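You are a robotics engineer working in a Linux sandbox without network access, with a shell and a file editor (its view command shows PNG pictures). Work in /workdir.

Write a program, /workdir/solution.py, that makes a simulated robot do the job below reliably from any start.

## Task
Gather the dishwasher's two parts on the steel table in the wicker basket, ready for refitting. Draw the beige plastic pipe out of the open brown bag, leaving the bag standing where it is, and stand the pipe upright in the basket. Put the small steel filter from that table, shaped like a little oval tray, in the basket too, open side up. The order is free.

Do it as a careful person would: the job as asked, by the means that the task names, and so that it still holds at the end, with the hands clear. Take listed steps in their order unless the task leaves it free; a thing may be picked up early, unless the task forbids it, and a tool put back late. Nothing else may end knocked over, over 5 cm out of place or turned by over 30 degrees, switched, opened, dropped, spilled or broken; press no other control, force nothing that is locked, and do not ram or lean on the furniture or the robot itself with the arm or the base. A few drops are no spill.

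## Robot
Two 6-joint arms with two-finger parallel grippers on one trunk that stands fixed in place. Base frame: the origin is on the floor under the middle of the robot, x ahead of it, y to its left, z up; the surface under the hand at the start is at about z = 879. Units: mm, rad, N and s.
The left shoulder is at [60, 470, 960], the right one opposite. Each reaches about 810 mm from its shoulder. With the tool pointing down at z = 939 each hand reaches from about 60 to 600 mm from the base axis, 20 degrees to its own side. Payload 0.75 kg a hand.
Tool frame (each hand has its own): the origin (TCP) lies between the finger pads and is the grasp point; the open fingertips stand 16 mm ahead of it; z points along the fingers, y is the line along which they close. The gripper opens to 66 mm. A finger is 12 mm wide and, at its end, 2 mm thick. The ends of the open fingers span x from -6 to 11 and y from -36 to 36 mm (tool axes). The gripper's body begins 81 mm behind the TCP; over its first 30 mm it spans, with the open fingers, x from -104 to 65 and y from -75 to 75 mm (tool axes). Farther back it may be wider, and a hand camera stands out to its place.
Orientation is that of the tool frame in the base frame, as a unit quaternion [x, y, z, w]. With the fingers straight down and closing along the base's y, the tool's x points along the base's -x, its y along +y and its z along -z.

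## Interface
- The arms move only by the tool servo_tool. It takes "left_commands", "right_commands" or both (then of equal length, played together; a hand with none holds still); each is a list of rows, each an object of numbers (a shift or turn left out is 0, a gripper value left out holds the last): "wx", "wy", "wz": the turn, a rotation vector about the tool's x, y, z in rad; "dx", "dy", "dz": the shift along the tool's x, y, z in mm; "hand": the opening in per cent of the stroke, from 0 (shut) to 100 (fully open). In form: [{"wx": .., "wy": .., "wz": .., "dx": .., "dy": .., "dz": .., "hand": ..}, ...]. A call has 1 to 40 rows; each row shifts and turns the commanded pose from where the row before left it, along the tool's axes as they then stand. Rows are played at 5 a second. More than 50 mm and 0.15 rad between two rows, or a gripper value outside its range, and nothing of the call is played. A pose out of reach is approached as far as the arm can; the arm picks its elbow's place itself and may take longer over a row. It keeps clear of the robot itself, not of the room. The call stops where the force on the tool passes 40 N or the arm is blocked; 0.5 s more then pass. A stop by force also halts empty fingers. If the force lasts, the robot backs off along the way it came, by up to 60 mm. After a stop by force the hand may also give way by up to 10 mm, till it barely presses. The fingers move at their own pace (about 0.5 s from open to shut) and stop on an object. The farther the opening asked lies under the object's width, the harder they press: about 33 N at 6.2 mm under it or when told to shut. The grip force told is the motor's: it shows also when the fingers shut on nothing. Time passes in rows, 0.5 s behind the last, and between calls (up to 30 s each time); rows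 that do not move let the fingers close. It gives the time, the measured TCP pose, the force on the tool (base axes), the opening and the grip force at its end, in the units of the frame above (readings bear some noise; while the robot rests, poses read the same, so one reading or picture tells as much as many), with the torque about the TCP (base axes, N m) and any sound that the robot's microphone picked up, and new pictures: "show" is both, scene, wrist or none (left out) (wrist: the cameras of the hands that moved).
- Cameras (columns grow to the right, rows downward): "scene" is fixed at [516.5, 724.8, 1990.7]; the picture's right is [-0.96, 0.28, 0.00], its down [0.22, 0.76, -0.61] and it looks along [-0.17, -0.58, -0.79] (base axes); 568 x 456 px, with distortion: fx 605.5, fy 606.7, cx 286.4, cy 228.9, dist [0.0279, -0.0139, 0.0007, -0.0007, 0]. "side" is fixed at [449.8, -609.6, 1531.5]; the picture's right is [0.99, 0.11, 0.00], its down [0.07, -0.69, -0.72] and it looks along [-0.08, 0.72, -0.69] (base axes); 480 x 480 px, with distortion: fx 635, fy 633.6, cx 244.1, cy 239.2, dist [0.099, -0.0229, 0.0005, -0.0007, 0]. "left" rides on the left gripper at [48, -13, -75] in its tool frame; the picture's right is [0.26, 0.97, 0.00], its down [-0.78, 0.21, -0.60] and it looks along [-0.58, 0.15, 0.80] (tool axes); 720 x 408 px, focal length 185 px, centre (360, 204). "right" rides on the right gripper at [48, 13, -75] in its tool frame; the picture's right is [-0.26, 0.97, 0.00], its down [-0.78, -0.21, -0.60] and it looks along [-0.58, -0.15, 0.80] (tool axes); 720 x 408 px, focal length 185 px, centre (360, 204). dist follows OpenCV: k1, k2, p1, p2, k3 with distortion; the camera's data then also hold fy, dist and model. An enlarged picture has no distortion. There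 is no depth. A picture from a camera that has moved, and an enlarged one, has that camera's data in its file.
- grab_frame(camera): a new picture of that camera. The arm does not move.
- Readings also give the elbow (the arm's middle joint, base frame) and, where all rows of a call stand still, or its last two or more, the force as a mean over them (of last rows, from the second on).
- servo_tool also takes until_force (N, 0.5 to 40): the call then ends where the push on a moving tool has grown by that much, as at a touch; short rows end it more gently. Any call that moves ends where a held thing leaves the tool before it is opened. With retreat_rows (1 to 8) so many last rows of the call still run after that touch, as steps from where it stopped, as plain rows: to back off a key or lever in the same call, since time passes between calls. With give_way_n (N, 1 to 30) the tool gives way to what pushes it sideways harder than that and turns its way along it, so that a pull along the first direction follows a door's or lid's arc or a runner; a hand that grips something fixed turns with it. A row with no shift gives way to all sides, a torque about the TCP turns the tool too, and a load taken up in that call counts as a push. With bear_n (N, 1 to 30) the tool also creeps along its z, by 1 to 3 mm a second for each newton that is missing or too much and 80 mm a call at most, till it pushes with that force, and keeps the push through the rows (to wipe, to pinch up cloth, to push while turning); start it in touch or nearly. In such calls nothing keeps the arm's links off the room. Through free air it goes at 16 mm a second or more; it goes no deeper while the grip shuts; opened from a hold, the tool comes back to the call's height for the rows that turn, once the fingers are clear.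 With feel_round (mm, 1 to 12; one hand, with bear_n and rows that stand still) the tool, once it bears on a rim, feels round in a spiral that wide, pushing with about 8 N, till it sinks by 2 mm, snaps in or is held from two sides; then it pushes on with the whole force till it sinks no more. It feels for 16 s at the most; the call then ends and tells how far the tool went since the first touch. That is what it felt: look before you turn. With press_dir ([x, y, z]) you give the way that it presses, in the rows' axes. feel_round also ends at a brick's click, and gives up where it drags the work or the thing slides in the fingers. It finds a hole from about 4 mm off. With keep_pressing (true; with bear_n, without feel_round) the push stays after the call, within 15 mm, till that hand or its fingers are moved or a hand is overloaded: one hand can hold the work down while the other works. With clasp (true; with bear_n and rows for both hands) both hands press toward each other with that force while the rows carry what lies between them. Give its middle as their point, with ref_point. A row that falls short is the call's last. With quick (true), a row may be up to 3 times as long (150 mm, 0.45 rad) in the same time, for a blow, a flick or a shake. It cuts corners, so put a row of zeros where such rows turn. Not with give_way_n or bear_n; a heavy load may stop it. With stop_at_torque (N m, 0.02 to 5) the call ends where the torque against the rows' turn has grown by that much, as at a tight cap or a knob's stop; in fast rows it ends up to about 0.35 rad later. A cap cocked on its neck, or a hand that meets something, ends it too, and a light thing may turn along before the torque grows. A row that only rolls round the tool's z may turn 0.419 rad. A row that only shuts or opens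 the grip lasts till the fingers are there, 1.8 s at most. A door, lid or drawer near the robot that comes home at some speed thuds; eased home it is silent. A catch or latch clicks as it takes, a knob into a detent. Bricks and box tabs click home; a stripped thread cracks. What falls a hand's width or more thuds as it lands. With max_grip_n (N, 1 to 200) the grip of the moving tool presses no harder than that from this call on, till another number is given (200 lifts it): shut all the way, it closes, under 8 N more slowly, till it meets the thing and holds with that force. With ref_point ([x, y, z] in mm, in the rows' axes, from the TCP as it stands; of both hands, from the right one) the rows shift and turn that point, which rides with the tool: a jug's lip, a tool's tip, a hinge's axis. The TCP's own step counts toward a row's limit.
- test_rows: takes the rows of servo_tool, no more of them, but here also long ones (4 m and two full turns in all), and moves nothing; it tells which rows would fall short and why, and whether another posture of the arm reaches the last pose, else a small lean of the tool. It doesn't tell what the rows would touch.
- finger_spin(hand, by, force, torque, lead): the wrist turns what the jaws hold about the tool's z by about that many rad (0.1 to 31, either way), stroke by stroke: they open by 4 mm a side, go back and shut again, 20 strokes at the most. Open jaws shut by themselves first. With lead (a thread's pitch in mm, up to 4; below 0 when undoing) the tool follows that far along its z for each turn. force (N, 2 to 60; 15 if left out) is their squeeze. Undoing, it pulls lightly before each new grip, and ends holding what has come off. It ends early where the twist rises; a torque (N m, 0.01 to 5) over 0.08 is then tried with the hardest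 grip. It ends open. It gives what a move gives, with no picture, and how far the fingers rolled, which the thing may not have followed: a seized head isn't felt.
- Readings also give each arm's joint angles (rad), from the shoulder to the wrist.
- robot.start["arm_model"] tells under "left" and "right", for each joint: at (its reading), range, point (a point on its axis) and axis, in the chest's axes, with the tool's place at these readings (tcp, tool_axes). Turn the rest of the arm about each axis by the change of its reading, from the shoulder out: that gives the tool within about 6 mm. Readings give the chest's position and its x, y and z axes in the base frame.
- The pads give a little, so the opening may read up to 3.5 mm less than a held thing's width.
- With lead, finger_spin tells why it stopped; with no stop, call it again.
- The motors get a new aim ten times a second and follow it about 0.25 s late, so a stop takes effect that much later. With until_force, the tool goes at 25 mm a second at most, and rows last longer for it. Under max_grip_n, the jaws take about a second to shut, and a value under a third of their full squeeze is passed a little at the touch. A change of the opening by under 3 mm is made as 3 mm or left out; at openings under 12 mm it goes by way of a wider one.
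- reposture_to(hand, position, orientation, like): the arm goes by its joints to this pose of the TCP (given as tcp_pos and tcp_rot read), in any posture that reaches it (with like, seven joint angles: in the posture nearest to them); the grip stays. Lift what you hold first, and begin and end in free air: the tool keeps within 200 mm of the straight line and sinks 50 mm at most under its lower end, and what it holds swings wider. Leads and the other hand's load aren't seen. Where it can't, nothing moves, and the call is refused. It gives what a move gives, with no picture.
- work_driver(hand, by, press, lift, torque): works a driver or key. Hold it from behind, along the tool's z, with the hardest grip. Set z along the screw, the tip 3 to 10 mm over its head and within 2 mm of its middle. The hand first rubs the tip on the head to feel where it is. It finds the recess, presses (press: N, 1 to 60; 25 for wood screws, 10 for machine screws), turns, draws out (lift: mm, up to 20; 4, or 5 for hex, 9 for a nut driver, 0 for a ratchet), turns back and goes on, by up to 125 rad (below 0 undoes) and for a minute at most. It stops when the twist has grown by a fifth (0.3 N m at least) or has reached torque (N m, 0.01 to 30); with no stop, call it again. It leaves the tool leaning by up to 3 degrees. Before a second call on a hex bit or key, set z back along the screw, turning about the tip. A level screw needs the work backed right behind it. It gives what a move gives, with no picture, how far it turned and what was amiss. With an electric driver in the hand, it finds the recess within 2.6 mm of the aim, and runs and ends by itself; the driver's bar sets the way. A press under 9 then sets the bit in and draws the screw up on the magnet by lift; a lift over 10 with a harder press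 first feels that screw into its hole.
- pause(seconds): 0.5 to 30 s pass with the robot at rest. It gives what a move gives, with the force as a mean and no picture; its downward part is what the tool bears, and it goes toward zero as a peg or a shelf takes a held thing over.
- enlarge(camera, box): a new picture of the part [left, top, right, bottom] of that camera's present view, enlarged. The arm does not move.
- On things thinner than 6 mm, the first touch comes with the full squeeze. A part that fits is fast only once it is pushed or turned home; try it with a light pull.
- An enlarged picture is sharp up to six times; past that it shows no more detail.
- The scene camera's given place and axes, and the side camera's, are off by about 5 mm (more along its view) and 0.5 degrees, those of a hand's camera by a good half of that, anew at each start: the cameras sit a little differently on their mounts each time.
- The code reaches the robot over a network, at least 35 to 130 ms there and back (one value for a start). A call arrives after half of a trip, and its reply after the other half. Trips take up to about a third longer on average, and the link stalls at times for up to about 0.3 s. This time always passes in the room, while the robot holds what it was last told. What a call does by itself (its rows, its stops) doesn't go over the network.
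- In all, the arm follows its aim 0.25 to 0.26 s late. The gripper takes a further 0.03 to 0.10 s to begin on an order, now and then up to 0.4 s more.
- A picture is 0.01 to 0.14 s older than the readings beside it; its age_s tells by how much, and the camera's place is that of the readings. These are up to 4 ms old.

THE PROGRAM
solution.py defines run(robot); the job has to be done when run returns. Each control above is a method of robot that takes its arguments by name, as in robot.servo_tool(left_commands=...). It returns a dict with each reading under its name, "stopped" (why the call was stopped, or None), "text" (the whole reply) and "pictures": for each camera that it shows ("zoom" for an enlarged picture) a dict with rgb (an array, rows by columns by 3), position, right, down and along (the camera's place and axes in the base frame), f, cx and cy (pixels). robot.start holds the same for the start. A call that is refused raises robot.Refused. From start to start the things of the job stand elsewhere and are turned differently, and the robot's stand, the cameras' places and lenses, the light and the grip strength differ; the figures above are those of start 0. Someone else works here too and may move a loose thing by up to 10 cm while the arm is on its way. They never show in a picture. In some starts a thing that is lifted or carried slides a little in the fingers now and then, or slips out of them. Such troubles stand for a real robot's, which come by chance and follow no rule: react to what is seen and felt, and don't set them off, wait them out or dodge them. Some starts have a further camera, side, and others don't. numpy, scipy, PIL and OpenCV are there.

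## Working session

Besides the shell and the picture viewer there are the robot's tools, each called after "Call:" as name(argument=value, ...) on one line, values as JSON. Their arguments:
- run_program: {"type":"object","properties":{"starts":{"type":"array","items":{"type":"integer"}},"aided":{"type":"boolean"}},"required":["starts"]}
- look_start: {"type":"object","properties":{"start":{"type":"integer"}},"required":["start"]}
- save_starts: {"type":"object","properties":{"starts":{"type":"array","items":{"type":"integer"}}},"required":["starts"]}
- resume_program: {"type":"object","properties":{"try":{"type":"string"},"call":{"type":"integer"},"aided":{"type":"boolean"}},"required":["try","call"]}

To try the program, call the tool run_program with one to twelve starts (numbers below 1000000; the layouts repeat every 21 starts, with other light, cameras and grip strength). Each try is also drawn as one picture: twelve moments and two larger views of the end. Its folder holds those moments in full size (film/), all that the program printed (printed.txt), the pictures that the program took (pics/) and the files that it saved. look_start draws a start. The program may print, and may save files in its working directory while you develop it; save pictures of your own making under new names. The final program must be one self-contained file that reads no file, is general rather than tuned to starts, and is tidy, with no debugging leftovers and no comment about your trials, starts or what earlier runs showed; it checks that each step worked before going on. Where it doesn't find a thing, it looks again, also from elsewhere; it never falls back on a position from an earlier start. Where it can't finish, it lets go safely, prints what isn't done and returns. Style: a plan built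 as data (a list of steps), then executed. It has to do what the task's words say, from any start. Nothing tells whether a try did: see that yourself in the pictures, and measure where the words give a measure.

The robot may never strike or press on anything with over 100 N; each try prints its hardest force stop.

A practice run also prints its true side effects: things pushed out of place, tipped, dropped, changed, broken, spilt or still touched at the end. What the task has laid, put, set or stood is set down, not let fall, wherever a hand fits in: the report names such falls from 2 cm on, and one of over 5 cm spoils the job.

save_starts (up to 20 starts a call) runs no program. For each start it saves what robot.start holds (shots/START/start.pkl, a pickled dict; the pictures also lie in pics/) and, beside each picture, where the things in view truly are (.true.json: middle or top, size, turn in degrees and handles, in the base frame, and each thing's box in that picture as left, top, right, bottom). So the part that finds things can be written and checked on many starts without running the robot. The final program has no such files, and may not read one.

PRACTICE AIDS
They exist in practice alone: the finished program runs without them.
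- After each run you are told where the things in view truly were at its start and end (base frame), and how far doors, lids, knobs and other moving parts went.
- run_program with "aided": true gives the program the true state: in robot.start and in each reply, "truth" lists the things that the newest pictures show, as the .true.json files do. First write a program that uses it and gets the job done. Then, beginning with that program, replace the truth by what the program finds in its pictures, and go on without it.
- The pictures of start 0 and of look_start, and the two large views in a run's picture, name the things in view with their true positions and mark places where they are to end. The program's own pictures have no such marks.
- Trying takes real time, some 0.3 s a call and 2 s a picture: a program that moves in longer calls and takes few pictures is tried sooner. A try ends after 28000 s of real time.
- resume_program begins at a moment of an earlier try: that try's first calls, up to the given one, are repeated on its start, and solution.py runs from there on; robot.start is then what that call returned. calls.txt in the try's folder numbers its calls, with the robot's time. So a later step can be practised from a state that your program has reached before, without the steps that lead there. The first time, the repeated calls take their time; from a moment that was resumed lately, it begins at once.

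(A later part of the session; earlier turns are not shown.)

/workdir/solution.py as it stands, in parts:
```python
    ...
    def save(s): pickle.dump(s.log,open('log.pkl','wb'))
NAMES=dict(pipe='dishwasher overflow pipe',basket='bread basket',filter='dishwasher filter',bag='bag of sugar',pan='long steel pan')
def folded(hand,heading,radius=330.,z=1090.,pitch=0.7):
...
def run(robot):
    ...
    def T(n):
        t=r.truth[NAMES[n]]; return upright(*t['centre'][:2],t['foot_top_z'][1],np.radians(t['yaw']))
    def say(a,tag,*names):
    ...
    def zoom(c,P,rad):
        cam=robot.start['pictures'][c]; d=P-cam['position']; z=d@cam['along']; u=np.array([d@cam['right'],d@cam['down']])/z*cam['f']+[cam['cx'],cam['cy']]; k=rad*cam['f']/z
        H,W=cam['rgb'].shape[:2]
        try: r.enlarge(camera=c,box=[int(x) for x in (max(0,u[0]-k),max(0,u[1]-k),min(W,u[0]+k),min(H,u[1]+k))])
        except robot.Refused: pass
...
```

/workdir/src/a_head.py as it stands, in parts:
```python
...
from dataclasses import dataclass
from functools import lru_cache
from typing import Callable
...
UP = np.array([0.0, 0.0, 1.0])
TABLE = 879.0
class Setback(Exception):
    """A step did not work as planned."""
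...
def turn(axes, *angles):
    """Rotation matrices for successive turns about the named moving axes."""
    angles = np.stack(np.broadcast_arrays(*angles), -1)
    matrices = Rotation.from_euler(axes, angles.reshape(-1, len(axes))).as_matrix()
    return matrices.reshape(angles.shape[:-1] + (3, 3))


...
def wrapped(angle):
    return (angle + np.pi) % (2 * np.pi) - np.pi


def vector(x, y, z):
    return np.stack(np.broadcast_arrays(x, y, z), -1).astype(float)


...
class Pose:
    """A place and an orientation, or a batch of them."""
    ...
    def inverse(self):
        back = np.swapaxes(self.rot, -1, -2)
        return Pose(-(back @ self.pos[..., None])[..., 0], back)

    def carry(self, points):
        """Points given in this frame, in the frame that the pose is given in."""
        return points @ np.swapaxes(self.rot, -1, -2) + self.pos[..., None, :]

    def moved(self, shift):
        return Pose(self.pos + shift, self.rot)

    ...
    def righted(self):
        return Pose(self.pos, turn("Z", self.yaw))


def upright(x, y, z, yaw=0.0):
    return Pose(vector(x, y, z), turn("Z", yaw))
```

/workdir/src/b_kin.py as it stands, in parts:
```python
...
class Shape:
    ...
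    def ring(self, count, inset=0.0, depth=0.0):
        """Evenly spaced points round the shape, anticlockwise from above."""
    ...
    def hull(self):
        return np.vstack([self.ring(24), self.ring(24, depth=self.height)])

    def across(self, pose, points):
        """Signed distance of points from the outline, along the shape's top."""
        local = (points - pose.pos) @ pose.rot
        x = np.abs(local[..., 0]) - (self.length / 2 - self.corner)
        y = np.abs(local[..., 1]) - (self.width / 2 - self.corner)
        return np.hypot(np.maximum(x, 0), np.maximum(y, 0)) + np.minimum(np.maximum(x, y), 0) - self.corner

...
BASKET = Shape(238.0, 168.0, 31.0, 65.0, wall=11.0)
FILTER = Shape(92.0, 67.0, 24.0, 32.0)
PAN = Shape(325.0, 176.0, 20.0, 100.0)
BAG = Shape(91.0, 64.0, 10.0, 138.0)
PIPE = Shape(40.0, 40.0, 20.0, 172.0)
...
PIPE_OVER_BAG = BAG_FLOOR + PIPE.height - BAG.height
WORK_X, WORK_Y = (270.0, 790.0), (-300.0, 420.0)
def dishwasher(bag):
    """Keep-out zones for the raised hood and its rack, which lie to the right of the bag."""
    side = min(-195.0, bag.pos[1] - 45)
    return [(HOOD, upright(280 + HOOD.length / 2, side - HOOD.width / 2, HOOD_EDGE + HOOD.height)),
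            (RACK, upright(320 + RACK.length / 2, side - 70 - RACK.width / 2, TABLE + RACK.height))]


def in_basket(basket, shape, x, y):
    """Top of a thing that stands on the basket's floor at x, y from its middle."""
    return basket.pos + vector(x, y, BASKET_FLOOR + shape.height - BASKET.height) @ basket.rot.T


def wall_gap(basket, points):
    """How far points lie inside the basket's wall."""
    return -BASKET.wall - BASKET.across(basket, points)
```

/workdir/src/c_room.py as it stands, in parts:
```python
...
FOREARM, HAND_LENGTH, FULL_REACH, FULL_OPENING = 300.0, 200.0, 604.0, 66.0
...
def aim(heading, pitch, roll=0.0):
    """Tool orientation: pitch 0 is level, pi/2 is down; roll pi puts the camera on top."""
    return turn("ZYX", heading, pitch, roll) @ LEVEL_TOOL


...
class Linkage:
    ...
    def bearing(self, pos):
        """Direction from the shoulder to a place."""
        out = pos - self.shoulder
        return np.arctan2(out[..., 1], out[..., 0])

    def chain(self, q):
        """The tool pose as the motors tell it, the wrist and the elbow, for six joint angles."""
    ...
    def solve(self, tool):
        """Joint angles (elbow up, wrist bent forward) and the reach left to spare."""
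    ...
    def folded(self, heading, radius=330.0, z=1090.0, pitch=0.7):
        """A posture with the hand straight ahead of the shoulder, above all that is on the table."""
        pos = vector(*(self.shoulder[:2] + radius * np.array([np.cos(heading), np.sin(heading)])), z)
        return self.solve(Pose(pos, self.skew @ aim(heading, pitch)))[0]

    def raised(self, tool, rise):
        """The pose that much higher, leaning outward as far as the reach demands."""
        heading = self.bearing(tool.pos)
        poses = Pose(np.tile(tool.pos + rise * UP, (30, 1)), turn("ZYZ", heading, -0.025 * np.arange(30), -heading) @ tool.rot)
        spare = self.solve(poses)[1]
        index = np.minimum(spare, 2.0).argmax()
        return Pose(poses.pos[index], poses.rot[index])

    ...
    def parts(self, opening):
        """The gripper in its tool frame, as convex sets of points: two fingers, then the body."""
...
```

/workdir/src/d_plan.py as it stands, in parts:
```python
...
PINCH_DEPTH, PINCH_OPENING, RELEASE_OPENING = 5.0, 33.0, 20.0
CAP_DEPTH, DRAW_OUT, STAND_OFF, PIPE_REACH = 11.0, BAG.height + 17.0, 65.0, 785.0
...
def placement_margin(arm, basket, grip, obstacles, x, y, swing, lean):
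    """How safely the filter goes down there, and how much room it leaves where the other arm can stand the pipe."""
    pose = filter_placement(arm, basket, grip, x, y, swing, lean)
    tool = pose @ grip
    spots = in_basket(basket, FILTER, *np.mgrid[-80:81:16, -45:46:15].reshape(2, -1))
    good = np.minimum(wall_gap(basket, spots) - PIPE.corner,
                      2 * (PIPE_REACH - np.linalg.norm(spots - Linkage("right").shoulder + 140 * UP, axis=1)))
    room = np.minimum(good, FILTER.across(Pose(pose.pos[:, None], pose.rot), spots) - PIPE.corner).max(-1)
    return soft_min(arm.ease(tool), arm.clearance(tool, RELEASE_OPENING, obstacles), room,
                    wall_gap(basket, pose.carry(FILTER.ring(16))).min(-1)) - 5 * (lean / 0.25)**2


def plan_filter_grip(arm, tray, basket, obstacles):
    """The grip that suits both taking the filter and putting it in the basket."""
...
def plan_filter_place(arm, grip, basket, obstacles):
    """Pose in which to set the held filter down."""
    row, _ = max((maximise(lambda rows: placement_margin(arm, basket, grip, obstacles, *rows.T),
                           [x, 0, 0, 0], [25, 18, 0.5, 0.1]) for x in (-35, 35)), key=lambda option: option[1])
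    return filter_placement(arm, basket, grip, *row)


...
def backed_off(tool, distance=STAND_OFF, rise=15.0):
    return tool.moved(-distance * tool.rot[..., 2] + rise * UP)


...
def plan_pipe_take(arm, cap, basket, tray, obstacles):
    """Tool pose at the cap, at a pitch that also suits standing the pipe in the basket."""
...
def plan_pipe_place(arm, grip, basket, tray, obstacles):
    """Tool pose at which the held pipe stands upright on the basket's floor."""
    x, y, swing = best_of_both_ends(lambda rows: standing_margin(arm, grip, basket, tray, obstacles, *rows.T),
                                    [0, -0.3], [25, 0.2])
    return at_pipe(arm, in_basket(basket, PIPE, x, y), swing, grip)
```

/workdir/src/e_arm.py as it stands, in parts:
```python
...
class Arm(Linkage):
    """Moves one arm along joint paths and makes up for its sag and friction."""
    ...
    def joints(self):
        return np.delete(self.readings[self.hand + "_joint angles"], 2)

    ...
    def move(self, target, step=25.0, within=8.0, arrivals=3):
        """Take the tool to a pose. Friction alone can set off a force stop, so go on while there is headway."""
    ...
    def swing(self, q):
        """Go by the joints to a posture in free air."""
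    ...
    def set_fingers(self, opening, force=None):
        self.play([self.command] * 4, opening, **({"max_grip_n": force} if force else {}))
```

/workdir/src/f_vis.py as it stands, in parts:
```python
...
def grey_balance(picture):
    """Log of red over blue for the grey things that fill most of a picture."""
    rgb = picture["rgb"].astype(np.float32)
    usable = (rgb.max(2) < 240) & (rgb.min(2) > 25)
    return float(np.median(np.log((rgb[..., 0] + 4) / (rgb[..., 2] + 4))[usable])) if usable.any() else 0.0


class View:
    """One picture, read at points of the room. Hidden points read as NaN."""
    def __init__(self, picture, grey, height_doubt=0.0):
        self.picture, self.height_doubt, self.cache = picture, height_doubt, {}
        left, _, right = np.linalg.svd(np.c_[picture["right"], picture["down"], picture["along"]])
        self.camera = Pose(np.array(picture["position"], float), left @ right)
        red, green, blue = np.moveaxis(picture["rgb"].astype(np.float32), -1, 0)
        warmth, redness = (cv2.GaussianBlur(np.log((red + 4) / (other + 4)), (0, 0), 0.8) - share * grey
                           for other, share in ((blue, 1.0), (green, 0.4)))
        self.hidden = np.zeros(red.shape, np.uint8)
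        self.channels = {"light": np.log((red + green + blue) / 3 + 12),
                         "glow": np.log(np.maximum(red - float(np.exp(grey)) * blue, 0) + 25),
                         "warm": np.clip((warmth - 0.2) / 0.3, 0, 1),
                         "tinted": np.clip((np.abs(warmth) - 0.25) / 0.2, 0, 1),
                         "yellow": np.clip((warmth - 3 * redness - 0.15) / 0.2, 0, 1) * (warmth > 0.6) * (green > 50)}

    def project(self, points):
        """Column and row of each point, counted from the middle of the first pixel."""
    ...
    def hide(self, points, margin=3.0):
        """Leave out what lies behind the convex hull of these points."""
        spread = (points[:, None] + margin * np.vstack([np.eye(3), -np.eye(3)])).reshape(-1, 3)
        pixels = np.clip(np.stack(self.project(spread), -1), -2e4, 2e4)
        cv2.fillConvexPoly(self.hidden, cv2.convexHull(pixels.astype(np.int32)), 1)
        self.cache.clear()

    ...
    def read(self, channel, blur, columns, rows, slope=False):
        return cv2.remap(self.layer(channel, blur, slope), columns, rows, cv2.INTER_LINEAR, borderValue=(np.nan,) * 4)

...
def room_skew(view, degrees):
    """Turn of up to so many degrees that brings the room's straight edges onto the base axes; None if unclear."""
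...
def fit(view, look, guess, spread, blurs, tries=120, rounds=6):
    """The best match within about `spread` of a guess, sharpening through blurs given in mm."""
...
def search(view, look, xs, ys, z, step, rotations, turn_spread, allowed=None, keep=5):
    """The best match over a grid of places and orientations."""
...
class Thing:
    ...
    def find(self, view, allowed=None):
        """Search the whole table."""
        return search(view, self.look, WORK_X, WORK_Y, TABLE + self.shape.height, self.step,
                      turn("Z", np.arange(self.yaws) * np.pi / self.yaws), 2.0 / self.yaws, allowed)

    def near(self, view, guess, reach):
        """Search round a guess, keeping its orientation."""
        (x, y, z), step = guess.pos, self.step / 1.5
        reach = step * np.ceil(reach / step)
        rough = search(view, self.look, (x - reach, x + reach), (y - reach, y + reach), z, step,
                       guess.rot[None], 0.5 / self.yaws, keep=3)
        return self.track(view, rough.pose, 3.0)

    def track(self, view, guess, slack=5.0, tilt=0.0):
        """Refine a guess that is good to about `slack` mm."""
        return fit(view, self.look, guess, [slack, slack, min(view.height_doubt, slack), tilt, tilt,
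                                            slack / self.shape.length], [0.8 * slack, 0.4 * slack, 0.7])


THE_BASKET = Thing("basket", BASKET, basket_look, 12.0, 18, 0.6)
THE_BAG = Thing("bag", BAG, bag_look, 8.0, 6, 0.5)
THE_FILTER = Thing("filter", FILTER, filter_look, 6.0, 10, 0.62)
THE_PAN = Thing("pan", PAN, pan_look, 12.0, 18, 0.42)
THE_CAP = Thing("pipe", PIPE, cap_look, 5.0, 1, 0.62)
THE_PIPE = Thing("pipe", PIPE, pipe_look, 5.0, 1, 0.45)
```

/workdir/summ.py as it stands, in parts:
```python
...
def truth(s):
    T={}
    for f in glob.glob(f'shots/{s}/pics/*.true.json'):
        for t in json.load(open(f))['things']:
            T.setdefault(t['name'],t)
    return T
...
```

```bash
cd /workdir && python3 - <<'EOF'
s=open('src/f_vis.py').read()
s=s.replace('''        return search(view, self.look, WORK_X, WORK_Y, TABLE + self.shape.height, self.step,
''','''        return search(view, self.look, WORK_X, (WORK_Y[0], WORK_Y[1] + self.shape.width / 2),
                      TABLE + self.shape.height, self.step,
''')
open('src/f_vis.py','w').write(s)
EOF
cat > src/g_job.py <<'EOF'
# ---------------------------------------------------------------- the job

PARK_LEFT, LOOK_HEADINGS = 0.8, (-0.6, -0.95, -0.25)


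class Job:
    """What is known of the table, and the steps of the plan."""

    def __init__(self, robot):
        self.robot, readings = robot, dict(robot.start)
        self.left, self.right = Arm(robot, "left", readings), Arm(robot, "right", readings)
        self.cameras = robot.start["pictures"]
        self.grey = {camera: grey_balance(picture) for camera, picture in self.cameras.items()}
        self.basket = self.bag = self.pan = self.tray = self.pipe = self.target = None

    # ------------------------------------------------------------ looking

    def fixed_view(self, camera):
        """The table, enlarged, without what the arms hide."""
        corners = vector(*np.meshgrid(np.add(WORK_X, [-60, 60]), WORK_Y, [TABLE, TABLE + PIPE.height])).reshape(-1, 3)
        pixels = np.stack(View(self.cameras[camera], 0.0).project(corners), -1)
        box = np.clip([pixels.min(0), pixels.max(0)], 0, self.cameras[camera]["rgb"].shape[1::-1])
        try:
            picture = self.robot.enlarge(camera=camera, box=box.astype(int).ravel().tolist())["pictures"]["zoom"]
        except self.robot.Refused:
            picture = self.robot.grab_frame(camera=camera)["pictures"][camera]
        view = View(picture, self.grey[camera])
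        for arm in (self.left, self.right):
            tool, wrist, elbow = arm.chain(arm.joints)
            view.hide(tool.carry(np.vstack(arm.parts(FULL_OPENING))))
            for link in ([arm.shoulder, elbow], [elbow, wrist]):
                view.hide(np.array(link), 40.0)
        return view

    def hand_view(self, arm):
        """A picture from the hand, levelled by the room's edges, which also tells how the hand truly points."""
        view = View(self.robot.grab_frame(camera=arm.hand)["pictures"][arm.hand], self.grey[arm.hand], 6.0)
        mount = arm.chain(arm.joints)[0].inverse() @ view.camera
        view.camera = arm.tool @ mount
        for part in arm.parts(round(arm.opening))[:3]:
            view.hide(arm.tool.carry(part))
        skew = room_skew(view, 3 if arm.levelled else 10)
        if skew is not None:
            arm.skew, arm.levelled = skew @ arm.skew, True
            view.camera = arm.tool @ mount
        return view

    def overlook(self, heading):
        self.left.swing(self.left.folded(heading, z=1130.0, pitch=1.1))
        return self.hand_view(self.left)

    def viewpoints(self):
        """The fixed cameras, then the left hand's camera from several places."""
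        for camera in ("scene", "side"):
            if camera in self.cameras:
                yield self.fixed_view(camera)
        for heading in LOOK_HEADINGS:
            yield self.overlook(heading)

    def find(self, thing, views, allowed=None):
        """Search view after view, until a sighting is sure."""
        best = None
        for view in views:
            seen = thing.find(view, allowed)
            if best is None or seen.trust > best[0].trust:
                best = seen, view
            if seen.trust > thing.sure:
                break
        if best[0].trust < 0.8 * thing.sure:
            raise Setback(f"the {thing.name} is not to be seen")
        return best[0].pose, best[1]

    def move_basket(self, pose):
        """Note a new sighting of the basket; what stands in it goes along."""
        if self.basket is not None:
            pose = upright(*pose.pos, self.basket.yaw + wrapped(2 * (pose.yaw - self.basket.yaw)) / 2)
            shift = pose @ self.basket.inverse()
            self.tray, self.pipe = (shift @ thing if self.holds(thing) else thing for thing in (self.tray, self.pipe))
        self.basket = pose

    def holds(self, thing):
        """Whether the middle of a thing lies within the basket's wall."""
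        return thing is not None and wall_gap(self.basket, thing.pos) > 10

    def follow_basket(self, view, reach=0.0, slack=5.0):
        """Refine the basket's place in a hand's view; False if it is plainly not there any more."""
        seen = THE_BASKET.near(view, self.basket, reach) if reach else THE_BASKET.track(view, self.basket, slack)
        if seen.share > 0.17 and seen.match > 0.6:
            self.move_basket(seen.pose)
        return seen.share < 0.17 or seen.match > 0.45

    def follow_tray(self, view, reach=0.0):
        """Refine the filter's place; False if it is not seen where it was."""
        seen = THE_FILTER.near(view, self.tray, reach) if reach else THE_FILTER.track(view, self.tray, 4.0)
        found = seen.share > 0.35 and seen.match > 0.58
        if found:
            self.tray = seen.pose
        return found

    def survey(self, *names):
        """Find the basket and the other named things afresh."""
        copies = iter(tee(self.viewpoints(), 4))
        basket, view = self.find(THE_BASKET, next(copies))
        self.move_basket(basket)
        if "filter" in names:
            self.tray, other = self.find(THE_FILTER, next(copies))
            again = THE_BASKET.near(other, self.basket, 20.0)
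            if other is not view and again.match > 0.6 and again.share > 0.4:
                self.tray = self.basket @ again.pose.inverse() @ self.tray
        elif self.holds(self.tray):
            self.follow_tray(view)
        if "bag" in names:
            self.bag, view = self.find(THE_BAG, next(copies), lambda spots: BASKET.across(self.basket, spots) > 10)
            self.pipe = upright(*self.bag.pos + PIPE_OVER_BAG * UP)

    def obstacles(self, *more):
        known = [(BASKET, self.basket), (BAG, self.bag), (PAN, self.pan), *more]
        return [(shape, pose) for shape, pose in known if pose is not None]

    # ------------------------------------------------------------ postures

    def fold(self, arm, heading):
        """Draw the hand in toward its shoulder, low enough for the hood, and turn it to a heading."""
        here, radius = arm.bearing(arm.tool.pos), np.hypot(*(arm.tool.pos - arm.shoulder)[:2])
        if arm is self.right and abs(arm.joints[5]) < 1.5:
            arm.swing(arm.folded(here, radius, 1070.0, 0.9))
        arm.swing(arm.folded(here))
        arm.swing(arm.folded(heading))

    def park_right(self):
        return -0.3 if self.cameras["scene"]["position"][1] > 0 else -0.9

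    def turned_over(self, q):
        """The folded posture from which the right hand, camera on top, goes on to q."""
        posture = self.right.folded(q[0], z=1060.0, pitch=0.5)
        posture[5] = 2.9 * np.sign(q[5])
        return posture

    def clear_view(self):
        self.fold(self.left, PARK_LEFT)
        self.fold(self.right, self.park_right())

    def withdraw_left(self):
        arm = self.left
        if arm.tool.pos[2] < 1030:
            arm.move(arm.raised(arm.tool, 1045 - arm.tool.pos[2]), step=15)
        if abs(arm.bearing(arm.tool.pos) - PARK_LEFT) > 0.1:
            arm.swing(arm.folded(np.clip(arm.bearing(arm.tool.pos), -0.6, PARK_LEFT), z=1130.0, pitch=1.1))
            arm.swing(arm.folded(PARK_LEFT))

    def withdraw_right(self):
        arm = self.right
        if arm.load is not None:
            self.lift_pipe()
        elif arm.tool.rot[2, 0] > 0:
            if np.linalg.norm((arm.tool.pos - self.pipe.pos)[:2]) < 90:
                arm.set_fingers(FULL_OPENING)
                away = backed_off(arm.tool, 60.0, 0.0)
                arm.move(away.moved(UP * np.clip(1095 - away.pos[2], -60, 45)), step=15)
            waist = arm.joints[0]
            arm.swing(self.turned_over(arm.joints))
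            arm.swing(arm.folded(waist))
            arm.swing(arm.folded(self.park_right()))

    def withdraw(self):
        self.withdraw_left()
        self.withdraw_right()

    # ------------------------------------------------------------ the filter

    def filter_is_in(self):
        return (self.left.load is None and self.holds(self.tray) and self.tray.tilt < 0.2
                and abs(self.tray.pos[2] - in_basket(self.basket, FILTER, 0, 0)[2]) < 12
                and wall_gap(self.basket, self.tray.carry(FILTER.ring(16))).min() > -6)

    def find_filter(self):
        self.survey(*["filter"] * (self.left.load is None), *["bag"] * (self.bag is None))

    def reach_for_filter(self):
        """Come over the filter by stages, looking again at each."""
        arm = self.left
        view = self.overlook(np.clip(arm.bearing(self.tray.pos) - 0.15, -0.9, -0.3))
        self.follow_basket(view, reach=24.0)
        self.follow_tray(view, reach=30.0)
        pan = THE_PAN.find(view, lambda spots: (FILTER.across(self.tray, spots) > 70) & (BASKET.across(self.basket, spots) > 70))
        self.pan = pan.pose if pan.trust > 0.8 * THE_PAN.sure else self.pan
        for _ in range(2):
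            grip = plan_filter_grip(arm, self.tray, self.basket, self.obstacles((PIPE, self.pipe)))
            above = arm.raised(self.tray @ grip, 130)
            if np.linalg.norm(above.pos - arm.tool.pos) < 12:
                break
            arm.swing(arm.solve(above)[0])
            view = self.hand_view(arm)
            if not self.follow_tray(view, reach=30.0):
                raise Setback("the filter is not where it was")
            self.follow_basket(view)
        arm.set_fingers(PINCH_OPENING)
        for rise in (60, 33):
            arm.move(arm.raised(self.tray @ grip, rise), within=4)
            if not self.follow_tray(self.hand_view(arm)):
                raise Setback("the filter is not where it was")
        self.target = grip

    def pinch_filter(self):
        arm = self.left
        arm.move(arm.raised(self.tray @ self.target, 0), step=10, within=3)
        arm.set_fingers(0.0, force=20.0)
        if not 1.0 < arm.opening < 9.0:
            arm.set_fingers(RELEASE_OPENING)
            raise Setback("the fingers missed the filter's wall")
        grip = self.tray.inverse() @ arm.tool
        arm.taken_at = arm.tool
        arm.load = Pose(grip.pos + self.target.rot[:, 1] * (self.target.rot[:, 1] @ (self.target.pos - grip.pos)),
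                        turn("ZX", np.arctan2(-self.target.rot[0, 1], self.target.rot[1, 1]), 0.0)
                        @ aim(0.0, np.arctan2(-grip.rot[2, 2], -grip.rot[2, 0])))
        self.tray = None
        arm.move(arm.raised(arm.tool, 125), step=15)

    def carry_filter(self):
        """Bring the filter over its spot in the basket, looking again on the way down."""
        arm = self.left
        for rise, step in ((115, 25), (75, 12)):
            pose = plan_filter_place(arm, arm.load, self.basket, self.obstacles((PIPE, self.pipe)))
            spot = self.basket.inverse() @ pose
            above = arm.raised(pose @ arm.load, rise)
            if np.linalg.norm(above.pos - arm.tool.pos) > 30 and rise < 100:
                arm.move(arm.raised(pose @ arm.load, 115))
            arm.move(above, step=step, within=5)
            view = self.hand_view(arm)
            view.hide((arm.tool @ arm.load.inverse()).carry(FILTER.hull()), 8.0)
            if not self.follow_basket(view):
                raise Setback("the basket is not where it was")
        self.target = self.basket @ spot

    def set_filter_down(self):
        arm = self.left
        tool = self.target @ arm.load
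        arm.move(arm.raised(tool, 35), step=12, within=4)
        arm.move(arm.raised(tool, 1), step=8, within=3, arrivals=2)
        arm.load, self.tray = None, None
        arm.set_fingers(RELEASE_OPENING)
        arm.move(arm.raised(tool, 75), step=12)
        view = self.hand_view(arm)
        self.follow_basket(view)
        rough = THE_FILTER.near(view, upright(*self.target.pos, self.target.yaw), 16.0)
        seen = THE_FILTER.track(view, rough.pose, 3.0, tilt=0.05)
        if seen.share > 0.35 and seen.match > 0.58:
            self.tray = seen.pose
        self.withdraw_left()

    # ------------------------------------------------------------ the pipe

    def pipe_is_in(self):
        return (self.right.load is None and self.holds(self.pipe) and self.pipe.tilt < 0.1
                and abs(self.pipe.pos[2] - in_basket(self.basket, PIPE, 0, 0)[2]) < 12)

    def find_pipe(self):
        self.survey(*["bag"] * (self.right.load is None))

    def right_obstacles(self):
        return self.obstacles() + dishwasher(self.bag)

    def tray_inside(self):
        return self.tray.righted() if self.holds(self.tray) else None

    def follow_cap(self, view, reach=0.0):
        seen = THE_CAP.near(view, self.pipe, reach) if reach else THE_CAP.track(view, self.pipe, 4.0)
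        if seen.share < 0.5 or seen.match < 0.6:
            raise Setback("the pipe is not where it was")
        self.pipe = seen.pose

    def reach_for_pipe(self):
        """Come to the cap from the side by stages, looking again at each."""
        arm = self.right
        tool = plan_pipe_take(arm, self.pipe.pos, self.basket, self.tray_inside(), self.right_obstacles())
        far = arm.solve(backed_off(tool, 105.0, 50.0))[0]
        arm.swing(arm.folded(far[0]))
        arm.swing(self.turned_over(far))
        arm.swing(far)
        arm.set_fingers(FULL_OPENING)
        view, before = self.hand_view(arm), self.pipe
        self.follow_cap(view, reach=40.0)
        self.follow_basket(view, reach=24.0)
        bag = THE_BAG.track(view, self.bag.moved(self.pipe.pos - before.pos))
        self.bag = bag.pose
        tool = plan_pipe_take(arm, self.pipe.pos, self.basket, self.tray_inside(), self.right_obstacles())
        self.target = self.pipe.inverse() @ tool
        for distance, rise in ((STAND_OFF, 15.0), (25.0, 4.0)):
            arm.move(backed_off(self.pipe @ self.target, distance, rise), step=15, within=4)
            self.follow_cap(self.hand_view(arm))

    def grasp_pipe(self):
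        arm = self.right
        arm.move(self.pipe @ self.target, step=10, within=3)
        self.follow_cap(self.hand_view(arm))
        if np.linalg.norm((self.pipe @ self.target).pos - arm.tool.pos) > 3.5:
            arm.move(self.pipe @ self.target, step=6, within=3)
        arm.set_fingers(0.0, force=15.0)
        if not 28.0 < arm.opening < 45.0:
            raise Setback("the fingers missed the pipe")
        arm.load, arm.taken_at = self.pipe.inverse() @ arm.tool, arm.tool
        self.lift_pipe()

    def lift_pipe(self):
        """Straight up, until the foot is over the bag's mouth or the arm is at full stretch."""
        arm = self.right
        rise = np.linspace(0, self.bag.pos[2] + 20 + PIPE.height - (arm.tool @ arm.load.inverse()).pos[2], 30)
        start = arm.pose(arm.goal)
        spare = arm.solve(Pose(start.pos + rise[:, None] * UP, start.rot))[1]
        arm.move(start.moved(rise[np.flatnonzero(spare >= min(spare[0], -2.0))[-1]] * UP), step=10, within=4)

    def measure_load(self, view):
        """See how the pipe lies in the fingers now, and leave it out of the view."""
        arm = self.right
        cap = THE_CAP.near(view, arm.tool @ arm.load.inverse(), 10.0)
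        if cap.match < 0.5:
            cap.pose = arm.tool @ arm.load.inverse()
        seen = fit(view, pipe_look, cap.pose, [0.7, 0.7, 0.7, 0.04, 0.04, 0], [3.0, 1.5, 0.7])
        pipe = seen.pose if seen.match > 0.4 else cap.pose
        grip = pipe.inverse() @ arm.tool
        arm.load = Pose(np.zeros(3), turn("Z", -np.arctan2(grip.rot[0, 1], -grip.rot[1, 1]))) @ grip
        view.hide(pipe.carry(PIPE.hull()))
        return pipe

    def carry_pipe(self):
        """Bring the pipe's foot over its spot in the basket, looking again on the way down."""
        arm = self.right
        view = self.hand_view(arm)
        pipe = self.measure_load(view)
        self.follow_basket(view, slack=3.0)
        foot = pipe.pos - PIPE.height * pipe.rot[:, 2]
        if BAG.distance(self.bag, foot[None])[0] < 10:
            self.lift_pipe()
        tool = plan_pipe_place(arm, arm.load, self.basket, self.tray_inside(), self.right_obstacles())
        level = np.linspace(arm.tool.pos[2], tool.pos[2] + 80, 30)
        spare = arm.solve(Pose(vector(*tool.pos[:2], level), tool.rot))[1]
        arm.move(Pose(vector(*tool.pos[:2], level[np.minimum(spare, 0).argmax()]), tool.rot), step=20)
        arm.move(tool.moved(78 * UP), step=15, within=4)
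        view = self.hand_view(arm)
        self.measure_load(view)
        if not self.follow_basket(view, slack=3.0):
            raise Setback("the basket is not where it was")
        spot = (tool @ arm.load.inverse()).pos
        self.target = plan_pipe_place(arm, arm.load, self.basket, self.tray_inside(), self.right_obstacles())
        arm.move(self.target.moved(78 * UP), step=15, within=4)

    def stand_pipe(self):
        arm = self.right
        arm.move(self.target.moved(18 * UP), step=10, within=3)
        arm.move(self.target.moved(-2 * UP), step=4, within=3, arrivals=1)
        self.pipe, arm.load = arm.tool @ arm.load.inverse(), None
        arm.set_fingers(45.0)
        arm.set_fingers(FULL_OPENING)
        arm.move(backed_off(self.target), step=12)
        view, expected, self.pipe = self.hand_view(arm), self.pipe, None
        self.follow_basket(view)
        cap = THE_CAP.near(view, upright(*expected.pos), 16.0)
        seen = THE_PIPE.track(view, cap.pose, 1.5, tilt=0.03)
        self.pipe = seen.pose if seen.match > 0.4 else None
        if self.pipe is None:
            self.pipe = expected
            raise Setback("the pipe is not seen standing")
        self.withdraw_right()

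    # ------------------------------------------------------------ giving up

    def let_go(self):
        """Put what is still held back where it was taken, and open the fingers there."""
        for arm, opening in ((self.left, RELEASE_OPENING), (self.right, FULL_OPENING)):
            if arm.load is not None:
                arm.move(arm.raised(arm.taken_at, max(arm.tool.pos[2] - arm.taken_at.pos[2], 0)))
                arm.move(arm.taken_at, step=8, within=4)
                arm.load = None
                arm.set_fingers(opening)


# ---------------------------------------------------------------- the plan

@dataclass(frozen=True)
class Step:
    """An action, and the hand that must be empty for it, if any."""
    name: str
    action: Callable
    empty_hand: str = ""


@dataclass(frozen=True)
class Goal:
    """Steps that are gone through, after a setback from the top again, until the goal is seen to be reached."""
    name: str
    reached: Callable
    steps: tuple


PLAN = [
    Goal("the filter lies in the basket, open side up", Job.filter_is_in, (
        Step("find the filter and the basket", Job.find_filter),
        Step("reach for the filter", Job.reach_for_filter, "left"),
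        Step("pinch the filter and lift it", Job.pinch_filter, "left"),
        Step("carry the filter over the basket", Job.carry_filter),
        Step("set the filter down", Job.set_filter_down))),
    Goal("the pipe stands upright in the basket", Job.pipe_is_in, (
        Step("find the pipe and the basket", Job.find_pipe),
        Step("reach for the pipe", Job.reach_for_pipe, "right"),
        Step("draw the pipe out", Job.grasp_pipe, "right"),
        Step("carry the pipe over the basket", Job.carry_pipe),
        Step("stand the pipe", Job.stand_pipe))),
]
ATTEMPTS = 6


def attempt(name, action, job):
    """Run an action; False, with the reason printed, if it meets a setback."""
    try:
        action(job)
        return True
    except (Setback, job.robot.Refused) as setback:
        print(f"{name}: {setback}")
        return False


def pursue(goal, job):
    for _ in range(ATTEMPTS):
        for step in goal.steps:
            if step.empty_hand and getattr(job, step.empty_hand).load is not None:
                continue
            if not attempt(step.name, step.action, job):
                break
            if goal.reached(job):
                return True
        attempt("withdraw", Job.withdraw, job)
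    attempt("let go", Job.let_go, job)
    attempt("withdraw", Job.withdraw, job)
    return False


def run(robot):
    job = Job(robot)
    attempt("clear the view", Job.clear_view, job)
    for goal in PLAN:
        print(("Done: " if pursue(goal, job) else "NOT DONE: ") + goal.name)
EOF
sed -i 's/^from functools import lru_cache/from functools import lru_cache\nfrom itertools import tee/' src/a_head.py
cat > dev_log.py <<'EOF'


# ======== development harness (not part of the final program)
import pickle, time, traceback
np.set_printoptions(precision=2,suppress=True,linewidth=200)
NAMES=dict(pipe='dishwasher overflow pipe',basket='bread basket',filter='dishwasher filter',bag='bag of sugar',pan='long steel pan')
_out=[]
def note(*a): _out.append(' '.join(str(x) for x in a))
_print=print
def print(*a): note('>>',*a); _print(*a)
class Logger:
    def __init__(s,robot):
        s._r=robot; s.start=robot.start; s.Refused=robot.Refused
        if DROP_SIDE: s.start=dict(s.start,pictures={k:v for k,v in s.start['pictures'].items() if k!='side'})
        s.log=[('start',None,robot.start)]; s.truth={}; s.t=0; s.note(robot.start)
    def note(s,r):
        t=r.get('truth') or []
        if isinstance(t,dict): t=t.get('things',t)
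        s.truth.update({x['name']:x for x in t}); s.t=r.get('time',s.t)
    def __getattr__(s,name):
        def call(**kw):
            try: r=getattr(s._r,name)(**kw)
            except s.Refused as e:
                note('   REFUSED',name,e); raise
            s.log.append((name,kw,r)); s.note(r)
            if r.get('stopped') or 'short' in r['text']: note('   STOP',len(s.log)-1,name,(r.get('stopped') or r['text'][:400].replace('\n',' | '))[:100])
            return r
        return call
_marks=[]; _depth=[0]; _R=[None]
def _wrap(name):
    f=getattr(Thing,name)
    def g(self,view,*a,**k):
        _depth[0]+=1
        try: r=f(self,view,*a,**k)
        finally: _depth[0]-=1
        if not _depth[0]:
            R=_R[0]; i=[j for j,(n,kw,rep) in enumerate(R.log) if any(p is view.picture for p in (rep.get('pictures') or {}).values())]
            d='' if name=='find' else 'moved %s'%(r.pose.pos-a[0].pos).round(1)
            note('     %s %s #%s'%(name,self.name,i),'match %.2f share %.2f trust %.2f'%(r.match,r.share,r.trust),r.pose.pos.round(),'yaw %.0f tilt %.1f'%(np.degrees(r.pose.yaw),np.degrees(r.pose.tilt)),d)
            _marks.append((i,self.name,r.pose.pos,r.pose.rot,view.camera.pos,view.camera.rot))
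        return r
    setattr(Thing,name,g)
for _n in ('find','near','track'): _wrap(_n)
_attempt=attempt
def attempt(name,action,job):
    R=job.robot; note('==',name,'#%d t%.1f'%(len(R.log),R.t)); ok=_attempt(name,action,job)
    for a in (job.left,job.right):
        if np.abs(a.joints-getattr(a,'_last',0)).max()>.02:
            note('   end',a.hand,a.tool.pos.round(),'w',a.opening,'skew',np.degrees(Rotation.from_matrix(a.skew).as_rotvec()).round(1),'load',None if a.load is None else (a.load.pos.round(1),'tilt %.1f'%np.degrees((a.tool@a.load.inverse()).tilt)))
        a._last=a.joints
    if R.truth: note('   truth',*[(k,t['centre'],t['yaw'],t['tilt'],t['foot_top_z'][0]) for k,n in NAMES.items() if k!='pan' and n in R.truth for t in [R.truth[n]]])
    return ok
_run=run
def run(robot):
    R=_R[0]=Logger(robot); _out.clear(); _marks.clear()
    try: _run(R)
    except Exception: print(traceback.format_exc())
    finally:
        pickle.dump(R.log,open('log.pkl','wb')); pickle.dump(_marks,open('marks.pkl','wb')); open('notes.txt','w').write('\n'.join(_out)+'\n')
EOF
cat > build.sh <<'EOF'
#!/bin/bash
cat src/a_head.py src/b_kin.py src/c_room.py src/d_plan.py src/e_arm.py src/f_vis.py src/g_job.py > solution.py
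if [ "$1" != final ]; then echo "DROP_SIDE=${1:-False}" >> solution.py; cat dev_log.py >> solution.py; fi
python3 -c "import ast;ast.parse(open('solution.py').read())" && wc -l solution.py
EOF
chmod +x build.sh; ./build.sh
```

```text
1301 solution.py
```

```bash
cd /workdir && cat build.sh && wc -l src/*.py && cat src/a_head.py src/b_kin.py
```

```text
#!/bin/bash
cat src/a_head.py src/b_kin.py src/c_room.py src/d_plan.py src/e_arm.py src/f_vis.py src/g_job.py > solution.py
if [ "$1" != final ]; then echo "DROP_SIDE=${1:-False}" >> solution.py; cat dev_log.py >> solution.py; fi
python3 -c "import ast;ast.parse(open('solution.py').read())" && wc -l solution.py
  101 src/a_head.py
   67 src/b_kin.py
  105 src/c_room.py
  111 src/d_plan.py
  124 src/e_arm.py
  292 src/f_vis.py
  441 src/g_job.py
 1241 total
"""Gather the dishwasher's filter and overflow pipe in the wicker basket.

The left hand pinches the filter by a wall and sets it down in the basket. The
right hand then takes the pipe by its cap, draws it straight out of the bag and
stands it beside the filter. Units: mm, rad, N; places are in the base frame.
"""
from dataclasses import dataclass
from functools import lru_cache
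from itertools import tee
from typing import Callable

import cv2
import numpy as np
from scipy.spatial.transform import Rotation

UP = np.array([0.0, 0.0, 1.0])
TABLE = 879.0


class Setback(Exception):
    """A step did not work as planned."""


# ---------------------------------------------------------------- helpers

def soft_min(*margins):
    """Smooth minimum of margins given in mm."""
    return -5.0 * np.logaddexp.reduce(-np.array(np.broadcast_arrays(*margins)) / 5.0)


def maximise(score, centre, spread, tries=120, rounds=10):
    """Cross-entropy search for the row of parameters with the highest score."""
    rng = np.random.default_rng(0)
    best, top = np.array(centre, float), -np.inf
    mean, cov = best, np.diag(np.square(spread))
    for _ in range(rounds):
        rows = np.vstack([best, rng.multivariate_normal(mean, cov, tries, method="svd")])
        values = score(rows)
        order = np.argsort(-values)[:tries // 6]
        best, top = rows[order[0]], values[order[0]]
        step = rows[order] - mean
        cov = 0.25 * cov + 0.75 * step.T @ step / len(step)
        mean = rows[order].mean(0)
    return best, top


def turn(axes, *angles):
    """Rotation matrices for successive turns about the named moving axes."""
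    angles = np.stack(np.broadcast_arrays(*angles), -1)
    matrices = Rotation.from_euler(axes, angles.reshape(-1, len(axes))).as_matrix()
    return matrices.reshape(angles.shape[:-1] + (3, 3))


def unit(vectors):
    return vectors / (np.linalg.norm(vectors, axis=-1, keepdims=True) + 1e-9)


def wrapped(angle):
    return (angle + np.pi) % (2 * np.pi) - np.pi


def vector(x, y, z):
    return np.stack(np.broadcast_arrays(x, y, z), -1).astype(float)


@dataclass
class Pose:
    """A place and an orientation, or a batch of them."""
    pos: np.ndarray
    rot: np.ndarray

    def __matmul__(self, other):
        return Pose(self.pos + (self.rot @ other.pos[..., None])[..., 0], self.rot @ other.rot)

    def inverse(self):
        back = np.swapaxes(self.rot, -1, -2)
        return Pose(-(back @ self.pos[..., None])[..., 0], back)

    def carry(self, points):
        """Points given in this frame, in the frame that the pose is given in."""
        return points @ np.swapaxes(self.rot, -1, -2) + self.pos[..., None, :]

    def moved(self, shift):
        return Pose(self.pos + shift, self.rot)

    @property
    def yaw(self):
        return np.arctan2(self.rot[..., 1, 0], self.rot[..., 0, 0])

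    @property
    def tilt(self):
        return np.arccos(np.clip(self.rot[..., 2, 2], -1, 1))

    def righted(self):
        return Pose(self.pos, turn("Z", self.yaw))


def upright(x, y, z, yaw=0.0):
    return Pose(vector(x, y, z), turn("Z", yaw))


# ---------------------------------------------------------------- the things and the room

@dataclass(frozen=True)
class Shape:
    """An upright prism with rounded corners, with its origin in the middle of its top."""
    length: float
    width: float
    corner: float
    height: float = 0.0
    wall: float = 0.0

    def ring(self, count, inset=0.0, depth=0.0):
        """Evenly spaced points round the shape, anticlockwise from above."""
        angle = (np.arange(97) + 0.5) * np.pi / 48
        round_ = np.c_[np.cos(angle), np.sin(angle)]
        line = round_ * (self.corner - inset) + np.sign(round_) * (np.array([self.length, self.width]) / 2 - self.corner)
        run = np.r_[0, np.cumsum(np.linalg.norm(np.diff(line, axis=0), axis=1))]
        stations = (np.arange(count) + 0.5) * run[-1] / count
        return vector(np.interp(stations, run, line[:, 0]), np.interp(stations, run, line[:, 1]), -depth)

    def hull(self):
        return np.vstack([self.ring(24), self.ring(24, depth=self.height)])

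    def across(self, pose, points):
        """Signed distance of points from the outline, along the shape's top."""
        local = (points - pose.pos) @ pose.rot
        x = np.abs(local[..., 0]) - (self.length / 2 - self.corner)
        y = np.abs(local[..., 1]) - (self.width / 2 - self.corner)
        return np.hypot(np.maximum(x, 0), np.maximum(y, 0)) + np.minimum(np.maximum(x, y), 0) - self.corner

    def distance(self, pose, points):
        across, up = self.across(pose, points), (points - pose.pos) @ pose.rot[:, 2]
        if self.wall:
            across = np.maximum(across, -self.wall - across)
        up = np.maximum(up, -self.height - up)
        return np.hypot(np.maximum(across, 0), np.maximum(up, 0)) + np.minimum(np.maximum(across, up), 0)


BASKET = Shape(238.0, 168.0, 31.0, 65.0, wall=11.0)
FILTER = Shape(92.0, 67.0, 24.0, 32.0)
PAN = Shape(325.0, 176.0, 20.0, 100.0)
BAG = Shape(91.0, 64.0, 10.0, 138.0)
PIPE = Shape(40.0, 40.0, 20.0, 172.0)
HOOD = Shape(800.0, 800.0, 1.0, 600.0)
RACK = Shape(600.0, 600.0, 1.0, 90.0)
BASKET_FLOOR, BAG_FLOOR, HOOD_EDGE = 4.0, 3.0, 1295.0
PIPE_OVER_BAG = BAG_FLOOR + PIPE.height - BAG.height
WORK_X, WORK_Y = (270.0, 790.0), (-300.0, 420.0)


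def dishwasher(bag):
    """Keep-out zones for the raised hood and its rack, which lie to the right of the bag."""
    side = min(-195.0, bag.pos[1] - 45)
    return [(HOOD, upright(280 + HOOD.length / 2, side - HOOD.width / 2, HOOD_EDGE + HOOD.height)),
            (RACK, upright(320 + RACK.length / 2, side - 70 - RACK.width / 2, TABLE + RACK.height))]


def in_basket(basket, shape, x, y):
    """Top of a thing that stands on the basket's floor at x, y from its middle."""
    return basket.pos + vector(x, y, BASKET_FLOOR + shape.height - BASKET.height) @ basket.rot.T


def wall_gap(basket, points):
    """How far points lie inside the basket's wall."""
    return -BASKET.wall - BASKET.across(basket, points)
```

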